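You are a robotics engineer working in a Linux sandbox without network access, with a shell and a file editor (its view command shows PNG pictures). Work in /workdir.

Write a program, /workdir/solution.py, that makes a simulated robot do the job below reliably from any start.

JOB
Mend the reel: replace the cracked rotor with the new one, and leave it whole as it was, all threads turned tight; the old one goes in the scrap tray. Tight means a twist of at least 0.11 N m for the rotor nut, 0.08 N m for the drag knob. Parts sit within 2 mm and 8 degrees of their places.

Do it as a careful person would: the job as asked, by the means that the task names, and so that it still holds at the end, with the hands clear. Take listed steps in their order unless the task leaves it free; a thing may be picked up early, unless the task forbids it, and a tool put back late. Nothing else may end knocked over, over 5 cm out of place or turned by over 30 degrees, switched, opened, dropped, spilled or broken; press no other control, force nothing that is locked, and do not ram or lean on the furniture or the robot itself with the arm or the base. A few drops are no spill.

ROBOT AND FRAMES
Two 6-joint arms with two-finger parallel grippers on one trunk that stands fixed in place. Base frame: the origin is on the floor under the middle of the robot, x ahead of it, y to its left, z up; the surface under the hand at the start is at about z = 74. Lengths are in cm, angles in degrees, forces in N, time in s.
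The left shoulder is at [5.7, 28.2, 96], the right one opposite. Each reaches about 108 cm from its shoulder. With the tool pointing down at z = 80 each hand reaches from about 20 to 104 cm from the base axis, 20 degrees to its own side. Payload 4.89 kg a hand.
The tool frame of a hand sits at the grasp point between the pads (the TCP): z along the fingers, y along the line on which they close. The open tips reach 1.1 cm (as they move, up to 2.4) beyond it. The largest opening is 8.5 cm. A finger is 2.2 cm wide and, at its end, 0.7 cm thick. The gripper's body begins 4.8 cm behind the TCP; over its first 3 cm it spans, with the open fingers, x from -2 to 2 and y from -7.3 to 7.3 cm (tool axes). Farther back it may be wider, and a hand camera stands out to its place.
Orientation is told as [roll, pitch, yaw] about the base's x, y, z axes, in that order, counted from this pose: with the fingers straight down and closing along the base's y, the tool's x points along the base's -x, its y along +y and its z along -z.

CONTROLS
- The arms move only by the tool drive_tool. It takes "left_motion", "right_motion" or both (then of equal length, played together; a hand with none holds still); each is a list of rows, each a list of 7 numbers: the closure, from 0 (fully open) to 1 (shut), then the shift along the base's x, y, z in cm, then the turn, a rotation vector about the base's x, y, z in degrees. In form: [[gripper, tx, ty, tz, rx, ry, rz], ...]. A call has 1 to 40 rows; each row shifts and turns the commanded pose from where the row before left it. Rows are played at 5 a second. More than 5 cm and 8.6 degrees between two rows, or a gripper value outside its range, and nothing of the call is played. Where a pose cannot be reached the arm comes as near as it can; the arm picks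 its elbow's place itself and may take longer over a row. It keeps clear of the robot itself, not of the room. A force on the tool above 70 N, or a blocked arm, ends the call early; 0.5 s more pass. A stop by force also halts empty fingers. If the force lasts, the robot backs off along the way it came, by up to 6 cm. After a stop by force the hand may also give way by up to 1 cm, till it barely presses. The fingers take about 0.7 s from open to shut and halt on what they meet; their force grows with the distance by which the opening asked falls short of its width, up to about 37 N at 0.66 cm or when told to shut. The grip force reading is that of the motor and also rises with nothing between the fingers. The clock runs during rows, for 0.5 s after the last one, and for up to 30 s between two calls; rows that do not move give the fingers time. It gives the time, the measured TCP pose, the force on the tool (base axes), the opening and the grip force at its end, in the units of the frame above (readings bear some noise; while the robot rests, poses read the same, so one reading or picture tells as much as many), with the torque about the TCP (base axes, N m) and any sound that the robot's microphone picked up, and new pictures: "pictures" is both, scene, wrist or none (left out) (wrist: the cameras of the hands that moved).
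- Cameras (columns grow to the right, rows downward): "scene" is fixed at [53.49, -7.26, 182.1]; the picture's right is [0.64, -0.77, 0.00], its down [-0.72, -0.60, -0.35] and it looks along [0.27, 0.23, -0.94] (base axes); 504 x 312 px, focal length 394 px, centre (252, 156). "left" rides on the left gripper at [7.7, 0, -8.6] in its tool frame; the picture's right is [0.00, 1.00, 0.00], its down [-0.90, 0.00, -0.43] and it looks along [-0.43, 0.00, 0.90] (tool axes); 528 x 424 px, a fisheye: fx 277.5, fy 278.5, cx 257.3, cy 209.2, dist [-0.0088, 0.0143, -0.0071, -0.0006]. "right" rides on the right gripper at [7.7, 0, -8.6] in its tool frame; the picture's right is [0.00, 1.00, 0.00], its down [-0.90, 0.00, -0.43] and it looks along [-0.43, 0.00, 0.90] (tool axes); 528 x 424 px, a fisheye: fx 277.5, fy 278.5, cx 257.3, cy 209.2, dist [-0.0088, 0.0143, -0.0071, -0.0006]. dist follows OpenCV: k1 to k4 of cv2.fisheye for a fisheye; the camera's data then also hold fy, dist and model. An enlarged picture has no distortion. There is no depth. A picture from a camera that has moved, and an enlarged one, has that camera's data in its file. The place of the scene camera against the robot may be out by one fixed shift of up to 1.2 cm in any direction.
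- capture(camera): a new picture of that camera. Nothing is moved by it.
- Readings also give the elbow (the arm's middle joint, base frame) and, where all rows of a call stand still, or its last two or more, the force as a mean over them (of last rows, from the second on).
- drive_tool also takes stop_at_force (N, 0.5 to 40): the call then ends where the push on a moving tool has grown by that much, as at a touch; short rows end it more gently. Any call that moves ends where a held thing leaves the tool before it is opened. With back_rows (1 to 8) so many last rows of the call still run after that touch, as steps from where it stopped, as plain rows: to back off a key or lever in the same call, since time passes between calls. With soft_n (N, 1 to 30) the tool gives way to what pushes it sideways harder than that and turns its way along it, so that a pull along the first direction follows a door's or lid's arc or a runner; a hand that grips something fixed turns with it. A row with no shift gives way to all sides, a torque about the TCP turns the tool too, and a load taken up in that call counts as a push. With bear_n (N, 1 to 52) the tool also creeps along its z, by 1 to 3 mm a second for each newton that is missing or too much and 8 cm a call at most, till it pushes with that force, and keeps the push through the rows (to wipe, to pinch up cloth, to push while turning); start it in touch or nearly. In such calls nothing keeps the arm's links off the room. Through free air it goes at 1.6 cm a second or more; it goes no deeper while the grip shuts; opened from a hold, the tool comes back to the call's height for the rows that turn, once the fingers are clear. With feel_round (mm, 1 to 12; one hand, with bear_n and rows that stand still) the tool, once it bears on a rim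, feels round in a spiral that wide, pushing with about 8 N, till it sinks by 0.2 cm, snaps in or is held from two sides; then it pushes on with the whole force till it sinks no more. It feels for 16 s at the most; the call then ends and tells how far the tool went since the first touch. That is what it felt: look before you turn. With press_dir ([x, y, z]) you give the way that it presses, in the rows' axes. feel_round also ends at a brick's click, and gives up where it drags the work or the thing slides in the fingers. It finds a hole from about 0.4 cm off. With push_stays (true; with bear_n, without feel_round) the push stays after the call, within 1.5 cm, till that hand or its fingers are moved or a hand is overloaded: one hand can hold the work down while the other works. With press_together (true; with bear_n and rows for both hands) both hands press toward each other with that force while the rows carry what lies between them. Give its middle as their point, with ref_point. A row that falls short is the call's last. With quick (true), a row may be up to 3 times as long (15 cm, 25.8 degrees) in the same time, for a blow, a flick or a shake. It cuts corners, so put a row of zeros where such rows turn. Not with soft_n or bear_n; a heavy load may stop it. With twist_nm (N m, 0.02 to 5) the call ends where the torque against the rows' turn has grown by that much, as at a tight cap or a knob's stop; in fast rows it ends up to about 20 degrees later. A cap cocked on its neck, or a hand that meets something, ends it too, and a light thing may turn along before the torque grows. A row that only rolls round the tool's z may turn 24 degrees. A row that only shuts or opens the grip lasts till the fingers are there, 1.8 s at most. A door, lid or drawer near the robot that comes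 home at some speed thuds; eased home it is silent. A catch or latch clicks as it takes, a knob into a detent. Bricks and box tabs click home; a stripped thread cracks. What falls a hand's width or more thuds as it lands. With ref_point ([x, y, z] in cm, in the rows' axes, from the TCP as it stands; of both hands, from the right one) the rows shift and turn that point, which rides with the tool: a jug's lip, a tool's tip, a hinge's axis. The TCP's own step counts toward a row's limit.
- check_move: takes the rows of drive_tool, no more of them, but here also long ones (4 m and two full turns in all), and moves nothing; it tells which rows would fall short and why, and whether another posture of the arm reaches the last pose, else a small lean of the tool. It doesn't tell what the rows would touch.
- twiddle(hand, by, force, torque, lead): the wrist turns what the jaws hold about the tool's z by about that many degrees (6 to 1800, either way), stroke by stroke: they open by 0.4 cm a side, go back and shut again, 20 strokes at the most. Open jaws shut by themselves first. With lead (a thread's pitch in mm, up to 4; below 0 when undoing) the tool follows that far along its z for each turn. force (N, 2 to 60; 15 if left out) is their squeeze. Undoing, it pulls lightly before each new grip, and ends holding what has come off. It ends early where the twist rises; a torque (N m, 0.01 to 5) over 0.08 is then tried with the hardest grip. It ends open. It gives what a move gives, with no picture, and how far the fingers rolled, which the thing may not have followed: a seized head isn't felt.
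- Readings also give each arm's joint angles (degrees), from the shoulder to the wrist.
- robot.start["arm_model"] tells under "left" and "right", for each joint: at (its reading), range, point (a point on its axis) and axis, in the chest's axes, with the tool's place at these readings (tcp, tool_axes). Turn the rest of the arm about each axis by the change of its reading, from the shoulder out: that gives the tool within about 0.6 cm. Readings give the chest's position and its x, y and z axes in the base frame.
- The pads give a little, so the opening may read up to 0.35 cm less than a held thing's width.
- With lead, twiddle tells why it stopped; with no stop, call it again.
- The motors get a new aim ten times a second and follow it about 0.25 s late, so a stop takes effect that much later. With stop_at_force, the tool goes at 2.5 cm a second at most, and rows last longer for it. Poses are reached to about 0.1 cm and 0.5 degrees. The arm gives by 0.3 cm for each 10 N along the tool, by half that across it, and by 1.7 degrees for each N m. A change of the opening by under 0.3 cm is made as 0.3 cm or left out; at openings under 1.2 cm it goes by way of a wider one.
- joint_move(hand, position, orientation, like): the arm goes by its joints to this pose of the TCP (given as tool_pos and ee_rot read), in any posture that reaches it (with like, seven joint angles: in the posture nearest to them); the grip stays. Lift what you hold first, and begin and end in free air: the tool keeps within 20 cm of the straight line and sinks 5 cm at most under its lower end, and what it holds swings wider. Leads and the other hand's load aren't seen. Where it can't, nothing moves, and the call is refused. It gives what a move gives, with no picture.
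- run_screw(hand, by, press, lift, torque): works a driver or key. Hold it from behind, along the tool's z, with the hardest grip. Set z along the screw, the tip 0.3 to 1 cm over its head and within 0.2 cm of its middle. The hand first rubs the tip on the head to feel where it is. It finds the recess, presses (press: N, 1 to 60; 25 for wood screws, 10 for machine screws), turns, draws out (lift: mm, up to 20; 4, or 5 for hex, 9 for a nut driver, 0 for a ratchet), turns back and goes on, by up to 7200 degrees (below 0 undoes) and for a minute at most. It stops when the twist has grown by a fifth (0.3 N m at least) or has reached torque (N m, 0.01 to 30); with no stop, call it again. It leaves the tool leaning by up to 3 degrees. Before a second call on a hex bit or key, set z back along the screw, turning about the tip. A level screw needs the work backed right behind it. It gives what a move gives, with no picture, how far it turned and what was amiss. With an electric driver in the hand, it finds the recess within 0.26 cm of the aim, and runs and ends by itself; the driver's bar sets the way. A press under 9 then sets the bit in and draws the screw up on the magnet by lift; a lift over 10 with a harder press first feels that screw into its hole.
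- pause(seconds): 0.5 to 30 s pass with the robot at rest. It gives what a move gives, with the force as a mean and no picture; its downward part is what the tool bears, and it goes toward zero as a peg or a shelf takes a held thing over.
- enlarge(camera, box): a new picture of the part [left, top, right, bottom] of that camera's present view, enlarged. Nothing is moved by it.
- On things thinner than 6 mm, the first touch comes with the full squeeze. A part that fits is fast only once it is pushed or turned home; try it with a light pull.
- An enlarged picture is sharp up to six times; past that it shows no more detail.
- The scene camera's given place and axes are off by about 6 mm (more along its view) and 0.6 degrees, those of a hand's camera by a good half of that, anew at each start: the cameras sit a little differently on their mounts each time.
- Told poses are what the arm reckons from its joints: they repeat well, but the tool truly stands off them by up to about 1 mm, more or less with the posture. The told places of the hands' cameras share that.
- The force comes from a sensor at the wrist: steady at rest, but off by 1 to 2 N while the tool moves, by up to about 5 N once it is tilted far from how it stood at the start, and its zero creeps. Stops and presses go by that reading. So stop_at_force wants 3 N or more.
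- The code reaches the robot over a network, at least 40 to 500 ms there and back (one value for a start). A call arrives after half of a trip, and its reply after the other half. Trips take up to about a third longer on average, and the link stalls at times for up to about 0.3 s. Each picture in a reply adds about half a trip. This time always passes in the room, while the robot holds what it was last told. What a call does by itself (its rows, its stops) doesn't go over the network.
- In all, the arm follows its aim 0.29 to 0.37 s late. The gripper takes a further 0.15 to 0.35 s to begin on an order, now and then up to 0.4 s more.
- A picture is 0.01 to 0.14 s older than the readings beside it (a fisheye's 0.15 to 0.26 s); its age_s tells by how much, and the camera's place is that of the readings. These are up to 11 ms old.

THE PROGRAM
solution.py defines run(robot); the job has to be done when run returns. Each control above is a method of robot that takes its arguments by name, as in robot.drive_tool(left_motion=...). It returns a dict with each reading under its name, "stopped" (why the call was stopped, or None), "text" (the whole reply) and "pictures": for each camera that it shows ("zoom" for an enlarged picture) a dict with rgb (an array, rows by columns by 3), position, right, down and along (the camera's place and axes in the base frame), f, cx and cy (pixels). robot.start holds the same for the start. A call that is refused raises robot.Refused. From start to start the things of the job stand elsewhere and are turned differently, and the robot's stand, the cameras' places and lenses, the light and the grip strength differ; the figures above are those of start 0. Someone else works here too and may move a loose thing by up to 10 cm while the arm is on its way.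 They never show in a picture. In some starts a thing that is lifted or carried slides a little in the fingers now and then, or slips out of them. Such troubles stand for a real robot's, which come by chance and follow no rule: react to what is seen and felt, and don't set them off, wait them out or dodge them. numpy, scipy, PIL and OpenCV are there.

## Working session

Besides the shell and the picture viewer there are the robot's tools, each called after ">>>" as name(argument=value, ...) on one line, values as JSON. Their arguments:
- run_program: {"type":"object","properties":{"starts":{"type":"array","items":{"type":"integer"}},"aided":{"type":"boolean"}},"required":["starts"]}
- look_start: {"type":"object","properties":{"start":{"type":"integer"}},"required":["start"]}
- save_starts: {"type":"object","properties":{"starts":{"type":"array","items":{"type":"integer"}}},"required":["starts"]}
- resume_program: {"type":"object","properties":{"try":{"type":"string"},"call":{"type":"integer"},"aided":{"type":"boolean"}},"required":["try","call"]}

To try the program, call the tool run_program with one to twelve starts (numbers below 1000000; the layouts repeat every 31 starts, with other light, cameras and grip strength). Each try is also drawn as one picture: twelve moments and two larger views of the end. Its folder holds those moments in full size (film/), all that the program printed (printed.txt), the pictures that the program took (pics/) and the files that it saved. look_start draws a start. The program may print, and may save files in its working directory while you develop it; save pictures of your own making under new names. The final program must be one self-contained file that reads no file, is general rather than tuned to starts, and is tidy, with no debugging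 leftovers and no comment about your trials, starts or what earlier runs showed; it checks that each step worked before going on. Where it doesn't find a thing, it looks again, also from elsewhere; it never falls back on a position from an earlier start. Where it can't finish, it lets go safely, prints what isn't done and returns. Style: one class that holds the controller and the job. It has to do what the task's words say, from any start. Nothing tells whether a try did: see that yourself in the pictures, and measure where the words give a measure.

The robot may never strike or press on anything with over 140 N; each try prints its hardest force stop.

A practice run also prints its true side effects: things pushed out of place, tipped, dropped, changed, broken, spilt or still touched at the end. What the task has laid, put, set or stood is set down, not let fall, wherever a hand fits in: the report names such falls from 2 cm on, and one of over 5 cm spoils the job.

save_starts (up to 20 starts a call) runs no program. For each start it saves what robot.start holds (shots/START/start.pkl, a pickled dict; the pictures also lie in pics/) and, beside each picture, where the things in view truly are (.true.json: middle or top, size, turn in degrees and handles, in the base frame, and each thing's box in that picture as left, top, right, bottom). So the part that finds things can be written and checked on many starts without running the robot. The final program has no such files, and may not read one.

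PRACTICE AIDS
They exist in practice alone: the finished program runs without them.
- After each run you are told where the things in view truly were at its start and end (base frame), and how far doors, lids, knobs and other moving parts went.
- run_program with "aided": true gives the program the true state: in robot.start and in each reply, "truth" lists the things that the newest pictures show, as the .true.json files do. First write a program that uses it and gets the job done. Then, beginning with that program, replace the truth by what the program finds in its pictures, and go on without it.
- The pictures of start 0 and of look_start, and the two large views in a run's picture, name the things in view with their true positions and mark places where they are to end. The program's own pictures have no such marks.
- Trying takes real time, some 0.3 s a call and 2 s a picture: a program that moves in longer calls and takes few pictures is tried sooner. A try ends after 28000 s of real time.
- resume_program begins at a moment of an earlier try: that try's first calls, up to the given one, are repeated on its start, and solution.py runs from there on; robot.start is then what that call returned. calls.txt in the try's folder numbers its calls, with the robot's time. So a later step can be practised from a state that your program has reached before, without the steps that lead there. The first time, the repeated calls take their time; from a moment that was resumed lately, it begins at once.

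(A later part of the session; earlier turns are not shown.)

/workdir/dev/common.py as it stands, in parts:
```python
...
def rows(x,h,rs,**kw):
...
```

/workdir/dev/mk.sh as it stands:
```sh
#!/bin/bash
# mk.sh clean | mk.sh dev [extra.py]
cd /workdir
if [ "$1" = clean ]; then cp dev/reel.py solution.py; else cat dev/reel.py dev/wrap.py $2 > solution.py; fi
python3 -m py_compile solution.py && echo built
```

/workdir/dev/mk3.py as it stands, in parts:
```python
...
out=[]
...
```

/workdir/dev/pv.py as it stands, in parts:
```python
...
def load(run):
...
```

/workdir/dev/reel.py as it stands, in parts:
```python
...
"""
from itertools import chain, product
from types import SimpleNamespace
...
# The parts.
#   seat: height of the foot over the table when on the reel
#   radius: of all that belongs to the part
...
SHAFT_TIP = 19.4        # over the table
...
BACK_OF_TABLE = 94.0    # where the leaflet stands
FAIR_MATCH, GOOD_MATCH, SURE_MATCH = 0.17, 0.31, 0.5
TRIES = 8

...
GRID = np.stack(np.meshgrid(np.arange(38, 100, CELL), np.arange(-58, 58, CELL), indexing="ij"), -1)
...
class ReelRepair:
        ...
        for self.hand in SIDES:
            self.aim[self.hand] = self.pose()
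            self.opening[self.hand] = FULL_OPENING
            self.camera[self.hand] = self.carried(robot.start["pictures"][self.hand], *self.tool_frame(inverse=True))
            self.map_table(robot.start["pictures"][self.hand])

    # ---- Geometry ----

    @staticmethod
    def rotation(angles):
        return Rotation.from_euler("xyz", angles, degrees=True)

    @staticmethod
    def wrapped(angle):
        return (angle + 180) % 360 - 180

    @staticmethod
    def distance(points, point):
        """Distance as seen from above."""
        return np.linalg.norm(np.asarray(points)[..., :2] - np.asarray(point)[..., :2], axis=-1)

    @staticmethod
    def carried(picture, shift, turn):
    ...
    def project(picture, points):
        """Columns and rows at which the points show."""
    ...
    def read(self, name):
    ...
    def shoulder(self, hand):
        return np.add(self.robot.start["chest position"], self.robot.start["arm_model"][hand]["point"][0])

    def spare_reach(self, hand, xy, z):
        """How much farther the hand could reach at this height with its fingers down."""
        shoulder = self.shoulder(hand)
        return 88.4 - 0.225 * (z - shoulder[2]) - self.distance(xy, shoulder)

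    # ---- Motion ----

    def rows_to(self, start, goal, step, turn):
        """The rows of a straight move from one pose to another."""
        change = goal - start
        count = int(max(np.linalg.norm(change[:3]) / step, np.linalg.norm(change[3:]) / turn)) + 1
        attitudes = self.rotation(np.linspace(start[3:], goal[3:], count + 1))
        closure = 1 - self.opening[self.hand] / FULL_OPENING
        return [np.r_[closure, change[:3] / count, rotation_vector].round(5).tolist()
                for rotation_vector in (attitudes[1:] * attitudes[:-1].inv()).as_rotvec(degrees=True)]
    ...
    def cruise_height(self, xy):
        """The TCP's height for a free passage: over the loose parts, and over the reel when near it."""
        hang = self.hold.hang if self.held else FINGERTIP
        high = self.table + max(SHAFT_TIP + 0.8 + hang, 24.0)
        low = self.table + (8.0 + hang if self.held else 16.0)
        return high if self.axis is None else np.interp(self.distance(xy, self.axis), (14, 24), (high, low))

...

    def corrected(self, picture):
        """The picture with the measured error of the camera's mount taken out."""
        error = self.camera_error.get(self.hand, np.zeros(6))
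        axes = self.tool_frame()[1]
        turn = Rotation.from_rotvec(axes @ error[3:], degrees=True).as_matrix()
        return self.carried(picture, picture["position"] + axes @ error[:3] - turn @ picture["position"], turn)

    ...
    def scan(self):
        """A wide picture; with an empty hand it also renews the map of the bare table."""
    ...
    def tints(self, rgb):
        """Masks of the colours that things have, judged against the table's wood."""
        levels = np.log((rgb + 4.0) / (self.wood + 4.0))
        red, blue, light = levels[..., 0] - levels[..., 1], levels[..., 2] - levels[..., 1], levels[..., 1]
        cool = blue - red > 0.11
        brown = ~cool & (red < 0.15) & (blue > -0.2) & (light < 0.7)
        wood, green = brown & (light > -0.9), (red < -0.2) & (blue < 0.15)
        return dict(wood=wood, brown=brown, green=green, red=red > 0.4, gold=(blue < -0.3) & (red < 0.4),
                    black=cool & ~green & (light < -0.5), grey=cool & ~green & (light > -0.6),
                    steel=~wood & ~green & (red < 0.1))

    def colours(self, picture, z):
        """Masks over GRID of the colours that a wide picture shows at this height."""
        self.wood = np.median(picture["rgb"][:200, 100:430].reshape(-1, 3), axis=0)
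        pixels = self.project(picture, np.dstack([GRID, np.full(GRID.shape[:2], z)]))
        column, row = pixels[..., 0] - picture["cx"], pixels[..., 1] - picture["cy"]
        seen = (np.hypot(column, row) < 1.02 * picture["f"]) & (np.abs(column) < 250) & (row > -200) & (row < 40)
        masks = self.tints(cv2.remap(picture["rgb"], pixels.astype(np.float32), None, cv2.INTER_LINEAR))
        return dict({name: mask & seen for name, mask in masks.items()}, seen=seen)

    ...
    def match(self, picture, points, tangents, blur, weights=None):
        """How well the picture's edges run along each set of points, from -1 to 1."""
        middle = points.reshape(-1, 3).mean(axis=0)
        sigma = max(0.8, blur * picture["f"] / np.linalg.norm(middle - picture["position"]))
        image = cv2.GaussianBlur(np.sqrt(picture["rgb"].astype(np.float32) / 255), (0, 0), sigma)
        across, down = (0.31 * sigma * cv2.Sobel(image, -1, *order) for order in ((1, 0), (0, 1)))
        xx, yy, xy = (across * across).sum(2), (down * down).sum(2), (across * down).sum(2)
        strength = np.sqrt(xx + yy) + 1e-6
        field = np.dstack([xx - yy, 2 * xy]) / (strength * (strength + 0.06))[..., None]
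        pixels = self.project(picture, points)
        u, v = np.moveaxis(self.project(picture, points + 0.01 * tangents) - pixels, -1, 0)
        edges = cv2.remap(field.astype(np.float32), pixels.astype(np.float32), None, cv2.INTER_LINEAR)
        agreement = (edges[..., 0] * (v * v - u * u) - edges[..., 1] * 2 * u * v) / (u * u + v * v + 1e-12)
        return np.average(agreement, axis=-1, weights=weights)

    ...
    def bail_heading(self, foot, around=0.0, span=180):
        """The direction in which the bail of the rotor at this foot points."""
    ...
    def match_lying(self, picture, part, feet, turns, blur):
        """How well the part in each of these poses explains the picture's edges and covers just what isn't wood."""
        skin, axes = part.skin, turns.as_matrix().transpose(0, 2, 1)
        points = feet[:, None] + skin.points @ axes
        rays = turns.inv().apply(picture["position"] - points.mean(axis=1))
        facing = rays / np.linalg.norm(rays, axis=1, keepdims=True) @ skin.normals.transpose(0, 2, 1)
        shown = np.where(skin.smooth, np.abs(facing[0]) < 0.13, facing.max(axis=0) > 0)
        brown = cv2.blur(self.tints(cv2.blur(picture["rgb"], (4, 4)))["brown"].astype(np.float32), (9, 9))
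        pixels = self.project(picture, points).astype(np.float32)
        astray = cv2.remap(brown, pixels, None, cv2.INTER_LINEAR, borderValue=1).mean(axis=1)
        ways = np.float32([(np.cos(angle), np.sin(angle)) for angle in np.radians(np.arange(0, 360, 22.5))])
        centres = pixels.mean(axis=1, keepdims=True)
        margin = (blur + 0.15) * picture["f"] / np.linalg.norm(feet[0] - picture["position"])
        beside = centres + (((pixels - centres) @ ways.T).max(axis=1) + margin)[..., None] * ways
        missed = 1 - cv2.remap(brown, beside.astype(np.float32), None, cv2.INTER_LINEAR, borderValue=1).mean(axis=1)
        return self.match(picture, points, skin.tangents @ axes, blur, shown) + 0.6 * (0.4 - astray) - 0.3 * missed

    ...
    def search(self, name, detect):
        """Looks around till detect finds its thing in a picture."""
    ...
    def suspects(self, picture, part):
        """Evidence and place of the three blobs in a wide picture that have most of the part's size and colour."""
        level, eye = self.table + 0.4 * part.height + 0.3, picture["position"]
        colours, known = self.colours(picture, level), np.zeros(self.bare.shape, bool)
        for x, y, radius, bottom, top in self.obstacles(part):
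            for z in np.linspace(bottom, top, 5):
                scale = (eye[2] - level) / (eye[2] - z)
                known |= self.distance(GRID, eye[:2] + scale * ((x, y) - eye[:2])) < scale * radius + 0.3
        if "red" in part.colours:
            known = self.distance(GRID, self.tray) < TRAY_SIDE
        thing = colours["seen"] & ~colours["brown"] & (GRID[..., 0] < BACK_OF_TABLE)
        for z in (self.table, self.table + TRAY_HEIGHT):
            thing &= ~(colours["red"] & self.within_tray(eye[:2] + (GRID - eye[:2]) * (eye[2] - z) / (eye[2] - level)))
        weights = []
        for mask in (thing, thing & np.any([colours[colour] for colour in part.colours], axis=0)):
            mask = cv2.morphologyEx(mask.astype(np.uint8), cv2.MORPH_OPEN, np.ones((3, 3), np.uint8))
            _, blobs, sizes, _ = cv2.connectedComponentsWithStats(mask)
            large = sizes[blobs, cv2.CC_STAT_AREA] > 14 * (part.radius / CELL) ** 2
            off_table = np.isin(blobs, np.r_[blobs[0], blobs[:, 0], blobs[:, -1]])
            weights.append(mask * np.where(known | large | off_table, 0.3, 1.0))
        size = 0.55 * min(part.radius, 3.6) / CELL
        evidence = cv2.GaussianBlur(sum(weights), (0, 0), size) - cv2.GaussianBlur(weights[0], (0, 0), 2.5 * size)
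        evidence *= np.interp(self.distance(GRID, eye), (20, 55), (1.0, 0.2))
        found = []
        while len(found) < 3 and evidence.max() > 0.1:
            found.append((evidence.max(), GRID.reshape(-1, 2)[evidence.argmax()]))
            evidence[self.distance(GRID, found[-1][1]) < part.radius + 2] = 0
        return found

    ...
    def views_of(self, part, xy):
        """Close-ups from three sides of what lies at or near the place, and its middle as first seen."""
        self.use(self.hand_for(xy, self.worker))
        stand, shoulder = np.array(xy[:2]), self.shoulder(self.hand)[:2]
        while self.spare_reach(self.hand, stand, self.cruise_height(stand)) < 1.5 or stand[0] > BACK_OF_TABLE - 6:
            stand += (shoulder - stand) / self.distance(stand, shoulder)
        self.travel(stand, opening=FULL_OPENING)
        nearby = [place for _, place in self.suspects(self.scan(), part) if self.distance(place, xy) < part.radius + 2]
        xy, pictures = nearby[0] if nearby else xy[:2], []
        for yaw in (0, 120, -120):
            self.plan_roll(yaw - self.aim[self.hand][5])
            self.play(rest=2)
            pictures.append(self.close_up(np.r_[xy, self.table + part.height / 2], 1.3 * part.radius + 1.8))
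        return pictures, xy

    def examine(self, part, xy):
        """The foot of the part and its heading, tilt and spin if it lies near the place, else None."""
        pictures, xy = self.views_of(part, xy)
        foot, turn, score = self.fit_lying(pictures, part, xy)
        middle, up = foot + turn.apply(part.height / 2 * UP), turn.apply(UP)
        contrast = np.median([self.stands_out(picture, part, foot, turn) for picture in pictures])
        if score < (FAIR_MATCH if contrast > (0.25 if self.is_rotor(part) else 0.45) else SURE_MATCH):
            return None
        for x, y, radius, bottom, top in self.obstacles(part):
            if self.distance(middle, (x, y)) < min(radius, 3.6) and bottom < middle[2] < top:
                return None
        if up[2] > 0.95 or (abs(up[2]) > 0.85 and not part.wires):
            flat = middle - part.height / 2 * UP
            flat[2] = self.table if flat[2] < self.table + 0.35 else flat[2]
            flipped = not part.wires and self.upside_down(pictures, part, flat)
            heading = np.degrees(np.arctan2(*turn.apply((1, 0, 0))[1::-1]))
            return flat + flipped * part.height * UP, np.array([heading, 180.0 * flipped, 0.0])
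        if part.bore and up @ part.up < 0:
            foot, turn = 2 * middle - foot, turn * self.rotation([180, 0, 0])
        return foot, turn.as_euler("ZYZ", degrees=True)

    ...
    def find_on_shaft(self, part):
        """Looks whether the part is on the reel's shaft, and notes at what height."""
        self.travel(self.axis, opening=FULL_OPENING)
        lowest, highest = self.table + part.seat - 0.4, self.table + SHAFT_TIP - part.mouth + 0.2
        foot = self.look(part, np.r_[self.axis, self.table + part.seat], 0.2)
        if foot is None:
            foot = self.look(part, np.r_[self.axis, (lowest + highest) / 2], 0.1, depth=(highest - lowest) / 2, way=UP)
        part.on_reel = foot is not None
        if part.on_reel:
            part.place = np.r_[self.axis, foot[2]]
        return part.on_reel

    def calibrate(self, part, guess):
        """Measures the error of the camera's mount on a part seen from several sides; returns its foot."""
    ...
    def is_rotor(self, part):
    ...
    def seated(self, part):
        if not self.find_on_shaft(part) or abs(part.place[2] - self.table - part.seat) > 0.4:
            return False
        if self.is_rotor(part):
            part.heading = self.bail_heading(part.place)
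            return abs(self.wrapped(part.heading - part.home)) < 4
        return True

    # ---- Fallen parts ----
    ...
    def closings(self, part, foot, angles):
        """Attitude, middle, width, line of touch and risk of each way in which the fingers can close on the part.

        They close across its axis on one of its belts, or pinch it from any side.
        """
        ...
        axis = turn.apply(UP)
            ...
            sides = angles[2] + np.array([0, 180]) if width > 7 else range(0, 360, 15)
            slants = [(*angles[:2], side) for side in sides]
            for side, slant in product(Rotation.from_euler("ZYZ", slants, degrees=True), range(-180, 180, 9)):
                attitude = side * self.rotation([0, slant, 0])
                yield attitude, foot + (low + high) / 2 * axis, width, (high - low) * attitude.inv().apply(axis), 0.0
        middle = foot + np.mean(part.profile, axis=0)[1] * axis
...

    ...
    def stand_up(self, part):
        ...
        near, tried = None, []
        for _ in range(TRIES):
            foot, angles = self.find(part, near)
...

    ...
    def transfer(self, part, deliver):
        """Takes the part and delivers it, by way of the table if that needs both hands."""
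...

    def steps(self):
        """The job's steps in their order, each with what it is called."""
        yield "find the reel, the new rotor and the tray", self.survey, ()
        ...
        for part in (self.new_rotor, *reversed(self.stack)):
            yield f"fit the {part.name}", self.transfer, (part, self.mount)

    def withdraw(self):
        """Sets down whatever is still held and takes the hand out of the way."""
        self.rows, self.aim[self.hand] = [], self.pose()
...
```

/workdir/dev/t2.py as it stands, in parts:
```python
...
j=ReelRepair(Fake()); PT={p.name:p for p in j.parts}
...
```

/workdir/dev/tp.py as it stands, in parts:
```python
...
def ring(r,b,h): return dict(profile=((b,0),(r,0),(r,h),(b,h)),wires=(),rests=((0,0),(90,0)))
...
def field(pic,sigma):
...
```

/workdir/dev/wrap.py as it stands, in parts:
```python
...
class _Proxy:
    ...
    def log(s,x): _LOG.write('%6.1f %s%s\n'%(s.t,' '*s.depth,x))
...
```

```bash
cd /workdir/dev; python3 - <<'E'
s=open('reel.py').read()
def rep(a,b):
    global s
    assert s.count(a)==1,(a,s.count(a)); s=s.replace(a,b)
rep('''            part.place = np.r_[self.axis, foot[2]]
        return part.on_reel''','''            part.place = np.r_[self.axis, foot[2]]
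            if self.is_rotor(part):
                part.heading = self.bail_heading(part.place)
        return part.on_reel''')
rep('''        if not self.find_on_shaft(part) or abs(part.place[2] - self.table - part.seat) > 0.4:
            return False
        if self.is_rotor(part):
            part.heading = self.bail_heading(part.place)
            return abs(self.wrapped(part.heading - part.home)) < 4
        return True
''','''        if not self.find_on_shaft(part) or abs(part.place[2] - self.table - part.seat) > 0.4:
            return False
        return not self.is_rotor(part) or abs(self.wrapped(part.heading - part.home)) < 4
''')
rep("TRIES = 8","TRIES = 10")
rep("grey=cool & ~green & (light > -0.6),","grey=cool & ~green & (light > -0.6) & (light < 0.2),")
rep('''thing = colours["seen"] & ~colours["brown"] & (GRID[..., 0] < BACK_OF_TABLE)''','''thing = colours["seen"] & ~colours["brown"]''')
rep("np.r_[blobs[0], blobs[:, 0], blobs[:, -1]]","np.r_[blobs[0], blobs[-1], blobs[:, 0], blobs[:, -1]]")
rep('''        """Close-ups from three sides of what lies at or near the place, and its middle as first seen."""''','''        """Close-ups from three sides of what lies at or near the place, with its evidence and middle as a blob."""''')
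rep('''        nearby = [place for _, place in self.suspects(self.scan(), part) if self.distance(place, xy) < part.radius + 2]
        xy, pictures = nearby[0] if nearby else xy[:2], []
''','''        nearby = [blob for blob in self.suspects(self.scan(), part) if self.distance(blob[1], xy) < part.radius + 2]
        (evidence, xy), pictures = nearby[0] if nearby else (0.0, xy[:2]), []
''')
rep("        return pictures, xy\n","        return pictures, evidence, xy\n")
rep("pictures, xy = self.views_of(part, xy)","pictures, evidence, xy = self.views_of(part, xy)")
rep('''        if score < (FAIR_MATCH if contrast > (0.25 if self.is_rotor(part) else 0.45) else SURE_MATCH):
''','''        distinct = contrast > (0.22 if evidence > 0.6 or self.is_rotor(part) else 0.45)
        if score < (FAIR_MATCH if distinct else SURE_MATCH):
''')
rep('''        return high if self.axis is None else np.interp(self.distance(xy, self.axis), (14, 24), (high, low))''',
'''        ramp = (14, 19 if self.held else 24)
        return high if self.axis is None else np.interp(self.distance(xy, self.axis), ramp, (high, low))''')
rep('''    def steps(self):
''','''    def square_rotor(self):
        """Fits the new rotor and its nut anew if the rotor has turned away under the nut."""
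        rotor, nut = self.new_rotor, self.stack[-1]
        for _ in range(2):
            rotor.heading = self.bail_heading(rotor.place)
            if abs(self.wrapped(rotor.heading - rotor.home)) < 6:
                return
            for part, deliver in ((nut, self.lay_aside), (rotor, self.mount), (nut, self.mount)):
                self.transfer(part, deliver)

    def steps(self):
''')
rep('''            yield f"fit the {part.name}", self.transfer, (part, self.mount)
''','''            yield f"fit the {part.name}", self.transfer, (part, self.mount)
            if part.name == "rotor nut":
                yield "see that the new rotor sits as the old one did", self.square_rotor, ()
''')
open('reel.py','w').write(s)
E
sed -i 's/01\[78\]_/01[789]_/' mk3.py; python3 mk3.py; python3 t19.py | grep -v "\[0 0\]" | awk '$2>100 || $2==76 || $2==77 || $2==62 || /seen/' 
cat > t23.py <<'E'
# bail heading with the nut on; grey share of the cracked rotor and of the paper
from t2 import *
import glob,re
for run in sorted(glob.glob('/workdir/runs/019_*'))+sorted(glob.glob('/workdir/runs/015_*')):
    L=open(run+'/log.txt').read(); P=None; m=re.search(r'table ([\d.]+) axis (\[.*?\])',L); j.table=float(m[1]); j.axis=np.array(eval(m[2]))
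    P=load(run.split('/')[-1]); out=[]
    for n,p in P.items():
        if p.get('model')=='fisheye' and j.distance(p['pose'],j.axis)<1 and not p['held']:
            c=j.colours(p,j.table+12.5); lv=np.log((p['rgb']+4.)/(j.wood+4))[...,1]
            t=p['truth'].get('cracked rotor')
            if t and t['centre'][2]>85 and 'spool' in p['truth'] and p['truth']['spool']['centre'][2]<80:
                q=j.project(p,np.array([[*(j.axis+1.65*np.array([np.cos(a),np.sin(a)])),j.table+13.2] for a in (2.5,3.14,3.8)])).astype(int)
                w=j.project(p,np.array([[97,j.axis[1]+d,77] for d in (-4,0,4)])).astype(int)
                out=[np.median(lv[q[:,1],q[:,0]]).round(2),np.max(lv[w[:,1].clip(0,423),w[:,0]]).round(2)]
    print(run[-8:],*out,end=' | ')
E
python3 t23.py
```

```text
149 390
133 106 pacer [55. 11.] *1.23|*1.31 (63,6)0.52
136 106 wheel [61. 22.] - (88,22)0.39|- (85,-38)1.37|- (95,-51)0.39|- (96,11)0.39|*1.13 (62,15)0.45|- (83,6)0.42
139 108 pacer [93. 19.] - (50,22)0.40|*0.36 (82,38)0.42|*0.54 (84,-1)0.57
140 108 wheel [64. -2.] - (88,12)0.37|*0.43 (62,5)0.43|*0.00 (60,-4)1.41|*0.90 (62,5)0.45
143 112 wheel [54. -3.] *1.28 (60,12)0.43|*1.48 (68,4)0.56|*1.20 (60,12)0.42
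seen 270 >.5 252 >.3 258 >0 259  false of 390 >.5 61 >.3 203 >.2 264
start100 0.06 0.55 | start105 -0.16 0.25 | start106 -0.16 -0.02 | start107 | start108 -0.09 0.57 | start109 -0.18 0.44 | start110 -0.14 0.56 | start111 -0.06 0.11 | start112 -0.08 0.16 | _start93 -0.23 -0.07 | _start96 0.02 -0.18 | _start98 0.06 0.54 | _start31 -0.22 -0.06 | _start32 -0.22 -0.07 | _start33 -0.18 0.03 | _start34 -0.11 0.3 | _start35 -0.22 -0.05 | _start36 0.17 0.55 | _start37 -0.14 0.1 | _start38 0.11 0.55 | _start39 -0.09 -0.1 | _start40 -0.14 -0.04 | _start41 -0.13 -0.07 | _start42 -0.1 0.09 | 
```

```bash
cd /workdir/dev; python3 - <<'E'
s=open('reel.py').read()
def rep(a,b,n=1):
    global s
    assert s.count(a)==n,(a,s.count(a)); s=s.replace(a,b)
rep("(light < 0.2),","(light < 0.25),")
rep("from itertools import chain, product","from itertools import chain, product, takewhile")
rep("TRIES = 10","TRIES, TIME_LIMIT = 10, 3000")
rep("for _ in range(TRIES):","for _ in self.attempts():",2)
rep('''    # ---- Motion ----
''','''    def attempts(self):
        """Counts off the tries that a step gets, for as long as there is time."""
        return takewhile(lambda _: self.state["t"] < TIME_LIMIT, range(TRIES))

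    # ---- Motion ----
''')
open('reel.py','w').write(s)
E
awk 'length>120 {print FILENAME":"NR": "$0}' reel.py
```

```text
reel.py:44:         colours=("black", "grey"), seat=18.5, height=2.4, radius=1.9, width=3.8, grip=2.4, opening=5.0, mouth=0.0, torque=0.2,
reel.py:50:         colours=("gold", "green", "grey", "black"), seat=12.1, height=6.25, radius=2.8, width=5.45, grip=6.1, opening=7.0, mouth=4.4, torque=0.0,
reel.py:200:             balls += [(x, side * (inner + 0.35), tip + z, 0.35) for x in (-0.75, 0, 0.75) for z in (0.35, 1.3, 2.3, 3.3)]
reel.py:455:         if self.axis is not None and self.distance(guess, self.axis) < 0.5 and guess[2] + rims[0][1] < self.table + 17.5:
reel.py:537:             seen = [cv2.remap(picture["rgb"], self.project(picture, ring[None]).astype(np.float32), None, cv2.INTER_LINEAR)
reel.py:792:         cost += 10 * np.maximum(19 - self.distance(GRID, self.axis), 0) + 10 * np.maximum(GRID[..., 0] - self.axis[0] + 4, 0)
```

```bash
cd /workdir/dev; python3 - <<'E'
s=open('reel.py').read()
def rep(a,b,n=1):
    global s
    assert s.count(a)==n,(a,s.count(a)); s=s.replace(a,b)
rep('''        colours=("black", "grey"), seat=18.5, height=2.4, radius=1.9, width=3.8, grip=2.4, opening=5.0, mouth=0.0, torque=0.2,
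''','''        colours=("black", "grey"), seat=18.5, height=2.4, radius=1.9,
        width=3.8, grip=2.4, opening=5.0, mouth=0.0, torque=0.2,
''')
rep('''        colours=("gold", "green", "grey", "black"), seat=12.1, height=6.25, radius=2.8, width=5.45, grip=6.1, opening=7.0, mouth=4.4, torque=0.0,
''','''        colours=("gold", "green", "grey", "black"), seat=12.1, height=6.25, radius=2.8,
        width=5.45, grip=6.1, opening=7.0, mouth=4.4, torque=0.0,
''')
rep('''#   seat: height''','''#   colours: those that it shows, first that of its top
#   seat: height''')
rep('''            balls += [(x, side * (inner + 0.35), tip + z, 0.35) for x in (-0.75, 0, 0.75) for z in (0.35, 1.3, 2.3, 3.3)]
''','''            balls += [(x, side * (inner + 0.35), tip + z, 0.35)
                      for x in (-0.75, 0, 0.75) for z in (0.35, 1.3, 2.3, 3.3)]
''')
rep('''        if self.axis is not None and self.distance(guess, self.axis) < 0.5 and guess[2] + rims[0][1] < self.table + 17.5:
''','''        on_shaft = self.axis is not None and self.distance(guess, self.axis) < 0.5
        if on_shaft and guess[2] + rims[0][1] < self.table + SHAFT_TIP - 1.9:
''')
rep('''            seen = [cv2.remap(picture["rgb"], self.project(picture, ring[None]).astype(np.float32), None, cv2.INTER_LINEAR)
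                    for picture in pictures]
''','''            seen = [self.sample(picture["rgb"], self.project(picture, ring[None])) for picture in pictures]
''')
rep('''        cost += 10 * np.maximum(19 - self.distance(GRID, self.axis), 0) + 10 * np.maximum(GRID[..., 0] - self.axis[0] + 4, 0)
''','''        cost += 10 * np.maximum(19 - self.distance(GRID, self.axis), 0)
        cost += 10 * np.maximum(GRID[..., 0] - self.axis[0] + 4, 0)
''')
rep('''self.tints(cv2.remap(picture["rgb"], pixels.astype(np.float32), None, cv2.INTER_LINEAR))''','''self.tints(self.sample(picture["rgb"], pixels))''')
rep('''cv2.remap(field.astype(np.float32), pixels.astype(np.float32), None, cv2.INTER_LINEAR)''','''self.sample(field.astype(np.float32), pixels)''')
rep('''cv2.remap(brown, pixels, None, cv2.INTER_LINEAR, borderValue=1)''','''self.sample(brown, pixels, outside=1)''')
rep('''cv2.remap(brown, beside.astype(np.float32), None, cv2.INTER_LINEAR, borderValue=1)''','''self.sample(brown, beside, outside=1)''')
rep('''    def corrected(self, picture):
''','''    @staticmethod
    def sample(image, pixels, outside=0):
        """The image's values at these columns and rows."""
        return cv2.remap(image, pixels.astype(np.float32), None, cv2.INTER_LINEAR, borderValue=outside)

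    def corrected(self, picture):
''')
rep('''            slants = [(*angles[:2], side) for side in sides]
            for side, slant in product(Rotation.from_euler("ZYZ", slants, degrees=True), range(-180, 180, 9)):
                attitude = side * self.rotation([0, slant, 0])
''','''            spins = Rotation.from_euler("ZYZ", [(*angles[:2], side) for side in sides], degrees=True)
            for spin, slant in product(spins, range(-180, 180, 9)):
                attitude = spin * self.rotation([0, slant, 0])
''')
open('reel.py','w').write(s)
E
grep -n "cv2.remap" reel.py; awk 'length>120' reel.py; timeout 500 python3 -W ignore t13.py 0 5 2>&1 | tail -3; python3 -m pyflakes reel.py 2>&1 | head; cp reel.py bak/reel_020.py; sed -i 's/^SEED,RATE,MOST,CAP=.*/SEED,RATE,MOST,CAP=2,0.25,4,1450/' x7.py; ./mk.sh dev dev/x7.py
```

```text
364:        return cv2.remap(image, pixels.astype(np.float32), None, cv2.INTER_LINEAR, borderValue=outside)
0 spool [68.1 12.3 76.7] [-177.   90.   34.] [64.9, 12.1, 76.8] [55.5  18.25] 168 2 [55.5 22.5 90.   0.  -0.  90. ]
5 click wheel [66.1  6.4 75. ] [ 30. 180.   0.] [66.0, 6.2, 74.4] [59.5  4. ] 168 2 [59.5 -1.  90.6  0.  -0.  90. ]
python3.13: No module named pyflakes
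built
```

>>> run_program(starts=[125,126,128,129,130,131,132,133,134,135,138,139], aided=true)

```text
start 125: the program ran to its end; ended at 923 s after 416 calls; force stops 0; side effects: none; picture: runs/020_start125/film.png
truly, at the start (base frame, cm): rotor middle [79.3, 48.2, 77.1], turned 159.0 degrees; spool middle [82.0, 15.0, 89.2], turned -90.0 degrees; drag knob middle [82.0, 15.0, 93.7], turned -90.0 degrees; cracked rotor middle [80.7, 15.0, 86.3], turned -90.0 degrees; scrap top [81.2, -18.8, 74.4], turned -123.0 degrees
truly, at the end (base frame, cm): rotor middle [80.7, 14.9, 86.3], turned -88.0 degrees; spool middle [82.0, 15.0, 89.2], turned -91.0 degrees; drag knob middle [82.0, 15.0, 93.7], turned -178.0 degrees; cracked rotor middle [81.6, -19.0, 77.5], turned 0.0 degrees; scrap top [81.2, -18.8, 74.4], turned -123.0 degrees
The reel is mended.
injected 2
sim time 923.3 calls 416

start 126: the program ran to its end; ended at 13 s after 13 calls; force stops 0; side effects: none; picture: runs/020_start126/film.png
truly, at the start (base frame, cm): rotor middle [88.0, 20.9, 77.1], turned -132.0 degrees; spool middle [82.0, 5.0, 89.2], turned -90.0 degrees; drag knob middle [82.0, 5.0, 93.7], turned -90.0 degrees; cracked rotor middle [80.7, 5.0, 86.3], turned -90.0 degrees; scrap top [75.1, -15.5, 74.4], turned -104.0 degrees
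truly, at the end (base frame, cm): rotor middle [88.0, 20.9, 77.1], turned -132.0 degrees; spool middle [82.0, 5.0, 89.2], turned -90.0 degrees; drag knob middle [82.0, 5.0, 93.7], turned -90.0 degrees; cracked rotor middle [80.7, 5.0, 86.3], turned -90.0 degrees; scrap top [75.1, -15.5, 74.4], turned -104.0 degrees
Stopped: the reel can't be measured. Not done: find the reel, the new rotor and the tray; take off the drag knob; take off the spool; measure the cracked rotor; take off the spool spacer; take off the click wheel; take off the rotor nut; put the cracked rotor in the tray; fit the new rotor; fit the rotor nut; see that the new rotor sits as the old one did; fit the click wheel; fit the spool spacer; fit the spool; fit the drag knob.
injected 0
sim time 13.4 calls 13

start 128: the program ran to its end; ended at 945 s after 449 calls; force stops 0; side effects: none; picture: runs/020_start128/film.png
truly, at the start (base frame, cm): rotor middle [87.4, 13.2, 77.1], turned 63.0 degrees; spool middle [82.0, 5.0, 89.2], turned -90.0 degrees; drag knob middle [82.0, 5.0, 93.7], turned -90.0 degrees; cracked rotor middle [80.7, 5.0, 86.3], turned -90.0 degrees; scrap top [80.4, -24.3, 74.4], turned -92.0 degrees; scrap tray middle [80.4, -24.3, 75.5], turned -92.0 degrees
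truly, at the end (base frame, cm): rotor middle [80.8, 5.0, 86.3], turned -92.0 degrees; spool middle [82.0, 4.9, 89.2], turned -80.0 degrees; drag knob middle [82.0, 5.0, 93.7], turned -170.0 degrees; cracked rotor middle [80.2, -24.3, 77.5], turned -178.0 degrees; scrap top [80.4, -24.3, 74.4], turned -92.0 degrees
The reel is mended.
injected 4
sim time 945.2 calls 449

start 129: the program ran to its end; ended at 886 s after 468 calls; force stops 0; side effects: none; picture: runs/020_start129/film.png
truly, at the start (base frame, cm): rotor middle [86.2, 30.4, 77.1], turned -24.0 degrees; spool middle [82.0, -5.0, 89.2], turned -90.0 degrees; drag knob middle [82.0, -5.0, 93.7], turned -90.0 degrees; cracked rotor middle [80.7, -5.0, 86.3], turned -90.0 degrees; scrap top [64.0, -24.7, 74.4], turned -114.0 degrees
truly, at the end (base frame, cm): rotor middle [80.7, -5.0, 86.3], turned -91.0 degrees; click wheel middle [82.0, -5.0, 89.0], turned -90.0 degrees; spool spacer middle [82.0, -5.0, 89.9], turned 155.0 degrees; spool middle [82.0, -5.0, 89.2], turned -91.0 degrees; drag knob middle [82.0, -5.0, 93.7], turned -177.0 degrees; cracked rotor middle [63.9, -24.8, 77.5], turned -178.0 degrees; scrap top [64.0, -24.7, 74.4], turned -114.0 degrees; scrap tray middle [64.0, -24.7, 75.5], turned -114.0 degrees
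The reel is mended.
injected 2
sim time 885.9 calls 468

start 130: the program ran to its end; ended at 1046 s after 525 calls; force stops 0; side effects: none; picture: runs/020_start130/film.png
truly, at the start (base frame, cm): rotor middle [72.0, 29.7, 77.1], turned -29.0 degrees; spool middle [82.0, 5.0, 89.2], turned -90.0 degrees; drag knob middle [82.0, 5.0, 93.7], turned -90.0 degrees; cracked rotor middle [80.7, 5.0, 86.3], turned -90.0 degrees; scrap top [85.0, -21.0, 74.4], turned -77.0 degrees
truly, at the end (base frame, cm): rotor middle [80.8, 5.3, 86.3], turned -104.0 degrees; spool middle [82.0, 5.0, 89.2], turned 159.0 degrees; drag knob middle [82.0, 5.0, 93.7], turned -171.0 degrees; cracked rotor middle [85.0, -21.0, 77.5], turned -178.0 degrees; scrap top [85.0, -21.0, 74.4], turned -77.0 degrees
The reel is mended.
injected 3
sim time 1045.6 calls 525

start 131: the program ran to its end; ended at 529 s after 232 calls; force stops 0; side effects: none; picture: runs/020_start131/film.png
truly, at the start (base frame, cm): rotor middle [77.4, 12.7, 77.1], turned -19.0 degrees; spool middle [82.0, -5.0, 89.2], turned -90.0 degrees; drag knob middle [82.0, -5.0, 93.7], turned -90.0 degrees; cracked rotor middle [80.7, -5.0, 86.3], turned -90.0 degrees; scrap top [66.4, -26.7, 74.4], turned -56.0 degrees; scrap tray middle [66.4, -26.7, 75.5], turned -56.0 degrees
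truly, at the end (base frame, cm): rotor middle [77.4, 12.7, 77.1], turned -19.0 degrees; click wheel middle [79.4, -5.9, 75.2], turned -130.0 degrees; spool spacer middle [52.0, -1.7, 74.5], turned -90.0 degrees; spool middle [54.0, -12.7, 77.1], turned -90.0 degrees; rotor nut middle [82.0, -5.0, 87.7], turned -90.0 degrees; drag knob middle [62.0, -5.0, 75.2], turned 3.0 degrees; cracked rotor middle [80.7, -5.0, 86.3], turned -90.0 degrees; scrap top [66.4, -26.7, 74.4], turned -56.0 degrees; scrap tray middle [66.4, -26.7, 75.5], turned -56.0 degrees
Stopped: the click wheel can't be found. Not done: take off the click wheel; take off the rotor nut; put the cracked rotor in the tray; fit the new rotor; fit the rotor nut; see that the new rotor sits as the old one did; fit the click wheel; fit the spool spacer; fit the spool; fit the drag knob.
injected 2
sim time 528.6 calls 232

start 132: the program ran to its end; ended at 1114 s after 501 calls; force stops 0; side effects: none; picture: runs/020_start132/film.png
truly, at the start (base frame, cm): rotor middle [70.5, 26.2, 77.1], turned -163.0 degrees; spool middle [87.0, 15.0, 89.2], turned -90.0 degrees; drag knob middle [87.0, 15.0, 93.7], turned -90.0 degrees; cracked rotor middle [85.7, 15.0, 86.3], turned -90.0 degrees; scrap top [80.3, -4.6, 74.4], turned -53.0 degrees
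truly, at the end (base frame, cm): rotor middle [85.7, 15.0, 86.3], turned -90.0 degrees; spool middle [87.0, 14.9, 89.2], turned -90.0 degrees; drag knob middle [87.0, 15.0, 93.7], turned -71.0 degrees; cracked rotor middle [80.4, -4.5, 77.5], turned 180.0 degrees; scrap top [80.3, -4.6, 74.4], turned -53.0 degrees
The reel is mended.
injected 4
sim time 1113.9 calls 501

start 133: the program ran to its end; ended at 1007 s after 532 calls; force stops 0; side effects: none; picture: runs/020_start133/film.png
truly, at the start (base frame, cm): rotor middle [69.5, 34.8, 77.1], turned -35.0 degrees; spool middle [82.0, 10.0, 89.2], turned -90.0 degrees; drag knob middle [82.0, 10.0, 93.7], turned -90.0 degrees; cracked rotor middle [80.7, 10.0, 86.3], turned -90.0 degrees; scrap top [75.1, -18.0, 74.4], turned -103.0 degrees
truly, at the end (base frame, cm): rotor middle [80.7, 10.1, 86.3], turned -93.0 degrees; spool middle [82.0, 9.9, 89.2], turned -86.0 degrees; drag knob middle [82.0, 10.0, 93.7], turned -177.0 degrees; cracked rotor middle [75.3, -18.0, 77.5], turned -179.0 degrees; scrap top [75.1, -18.0, 74.4], turned -103.0 degrees
The reel is mended.
injected 4
sim time 1006.7 calls 532

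start 134: the program ran to its end; ended at 921 s after 504 calls; force stops 0; side effects: none; picture: runs/020_start134/film.png
truly, at the start (base frame, cm): rotor middle [64.7, 21.8, 77.1], turned 79.0 degrees; spool middle [82.0, 5.0, 89.2], turned -90.0 degrees; drag knob middle [82.0, 5.0, 93.7], turned -90.0 degrees; cracked rotor middle [80.7, 5.0, 86.3], turned -90.0 degrees; scrap top [76.5, -26.3, 74.4], turned -110.0 degrees
truly, at the end (base frame, cm): rotor middle [80.7, 5.0, 86.3], turned -90.0 degrees; spool middle [82.0, 4.9, 89.2], turned -90.0 degrees; drag knob middle [82.0, 5.0, 93.7], turned -94.0 degrees; cracked rotor middle [76.5, -26.5, 77.5], turned 0.0 degrees; scrap top [76.5, -26.3, 74.4], turned -110.0 degrees
The reel is mended.
injected 4
sim time 921.0 calls 504

start 135: the program ran to its end; ended at 1024 s after 499 calls; force stops 0; side effects: none; picture: runs/020_start135/film.png
truly, at the start (base frame, cm): rotor middle [77.0, 41.9, 77.1], turned 150.0 degrees; spool middle [82.0, 5.0, 89.2], turned -90.0 degrees; drag knob middle [82.0, 5.0, 93.7], turned -90.0 degrees; cracked rotor middle [80.7, 5.0, 86.3], turned -90.0 degrees; scrap top [83.5, -27.9, 74.4], turned -123.0 degrees
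truly, at the end (base frame, cm): rotor middle [80.7, 4.9, 86.3], turned -90.0 degrees; spool middle [82.1, 5.0, 89.2], turned -90.0 degrees; drag knob middle [82.0, 5.0, 93.7], turned 83.0 degrees; cracked rotor middle [83.6, -27.9, 77.5], turned -1.0 degrees; scrap top [83.5, -27.9, 74.4], turned -123.0 degrees
The reel is mended.
injected 4
sim time 1024.2 calls 499

start 138: the program ran to its end; ended at 867 s after 429 calls; force stops 0; side effects: none; picture: runs/020_start138/film.png
truly, at the start (base frame, cm): rotor middle [80.8, 17.2, 77.1], turned -148.0 degrees; spool middle [82.0, -5.0, 89.2], turned -90.0 degrees; drag knob middle [82.0, -5.0, 93.7], turned -90.0 degrees; cracked rotor middle [80.7, -5.0, 86.3], turned -90.0 degrees; scrap top [75.2, -35.7, 74.4], turned -76.0 degrees
truly, at the end (base frame, cm): rotor middle [80.7, -5.0, 86.3], turned -89.0 degrees; click wheel middle [69.8, -28.5, 75.2], turned 65.0 degrees; spool spacer middle [53.1, -3.0, 74.5], turned -89.0 degrees; spool middle [54.4, -13.0, 77.1], turned -90.0 degrees; rotor nut middle [82.0, -5.0, 87.7], turned -54.0 degrees; drag knob middle [62.0, -5.0, 75.2], turned 2.0 degrees; cracked rotor middle [75.2, -35.8, 77.5], turned -2.0 degrees; scrap top [75.2, -35.7, 74.4], turned -76.0 degrees
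Stopped: the click wheel lies where the hand can't take it. Not done: fit the click wheel; fit the spool spacer; fit the spool; fit the drag knob.
injected 2
sim time 867.3 calls 429

start 139: the program ran to its end; ended at 894 s after 456 calls; force stops 0; side effects: none; picture: runs/020_start139/film.png
truly, at the start (base frame, cm): rotor middle [81.1, 32.7, 77.1], turned -46.0 degrees; spool middle [82.0, 5.0, 89.2], turned -90.0 degrees; drag knob middle [82.0, 5.0, 93.7], turned -90.0 degrees; cracked rotor middle [80.7, 5.0, 86.3], turned -90.0 degrees; scrap top [72.2, -15.8, 74.4], turned -123.0 degrees
truly, at the end (base frame, cm): rotor middle [80.7, 5.0, 86.3], turned -90.0 degrees; spool middle [82.0, 5.0, 89.2], turned -90.0 degrees; drag knob middle [82.0, 5.0, 93.7], turned -175.0 degrees; cracked rotor middle [72.2, -15.8, 77.5], turned 0.0 degrees; scrap top [72.2, -15.8, 74.4], turned -123.0 degrees
The reel is mended.
injected 4
sim time 894.1 calls 456
```

```bash
cd /workdir; grep -v -E "#[0-9]+ [lr] " runs/020_start126/log.txt | sed -E 's/ +/ /g' | cut -c1-170 | head -30; python3 dev/pv.py 3 020_start126:1,2,3,7,8
```

```text
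 0.0 > survey () 
 2.5 > search (reel,<lambda>) 
 4.5 #3 capture pic1
 4.5 > spot (pic,reel,86.10) 
 4.5 #4 enlarge [58, 186, 146, 274] pic2
 4.5 < fit (pic,reel,[82.75, 3.75, 86.1],0.60) -> ([82.78, 3.87, 86.1],0.34) TRUE spool [82.0, 5.0] z86.1 hd180.0 tilt0 cpu0.1
 4.5 < spot -> [82.78, 3.87, 86.1] 
 4.5 < search -> [82.78, 3.87, 86.1] 
 4.5 > search (new rotor,<lambda>) 
 4.5 #5 capture pic3
 4.5 > spot (pic,new rotor,74.00) 
 4.5 #6 enlarge [181, 157, 269, 245] pic4
 4.5 < fit (pic,new rotor,[89.5, 19.5, 74.0],0.60) -> ([89.59, 19.63, 74.0],0.54) TRUE rotor [88.97, 20.03] z74.0 hd138.0 tilt0 cpu0.1
 4.5 < spot -> [89.59, 19.63, 74.0] 
 4.5 < search -> [89.59, 19.63, 74.0] 
 4.5 > search (scrap tray,g) 
 4.5 #7 capture pic5
 4.5 < spot_tray (pic) -> [75.5, -18.0, 78.0] cpu0.2
 4.5 < search -> [75.5, -18.0, 78.0] 
 7.9 #9 enlarge [162, 113, 349, 299] pic6
 7.9 < fit (pic,reel,[82.78, 3.87, 86.1],2.50) -> ([82.58, 5.0, 86.1],0.27) TRUE spool [82.0, 5.0] z86.1 hd180.0 tilt0 cpu0.1
 7.9 #10 enlarge [162, 113, 349, 299] pic7
 7.9 < fit (pic,reel,[82.78, 3.87, 86.1],2.50) -> ([82.42, 4.71, 86.1],0.29) TRUE spool [82.0, 5.0] z86.1 hd180.0 tilt0 cpu0.1
 7.9 #11 enlarge [162, 113, 349, 299] pic8
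 7.9 < fit (pic,reel,[82.78, 3.87, 86.1],2.50) -> ([82.46, 4.71, 86.1],0.30) TRUE spool [82.0, 5.0] z86.1 hd180.0 tilt0 cpu0.1
 7.9 > withdraw () 
 13.4 < withdraw -> None 
```

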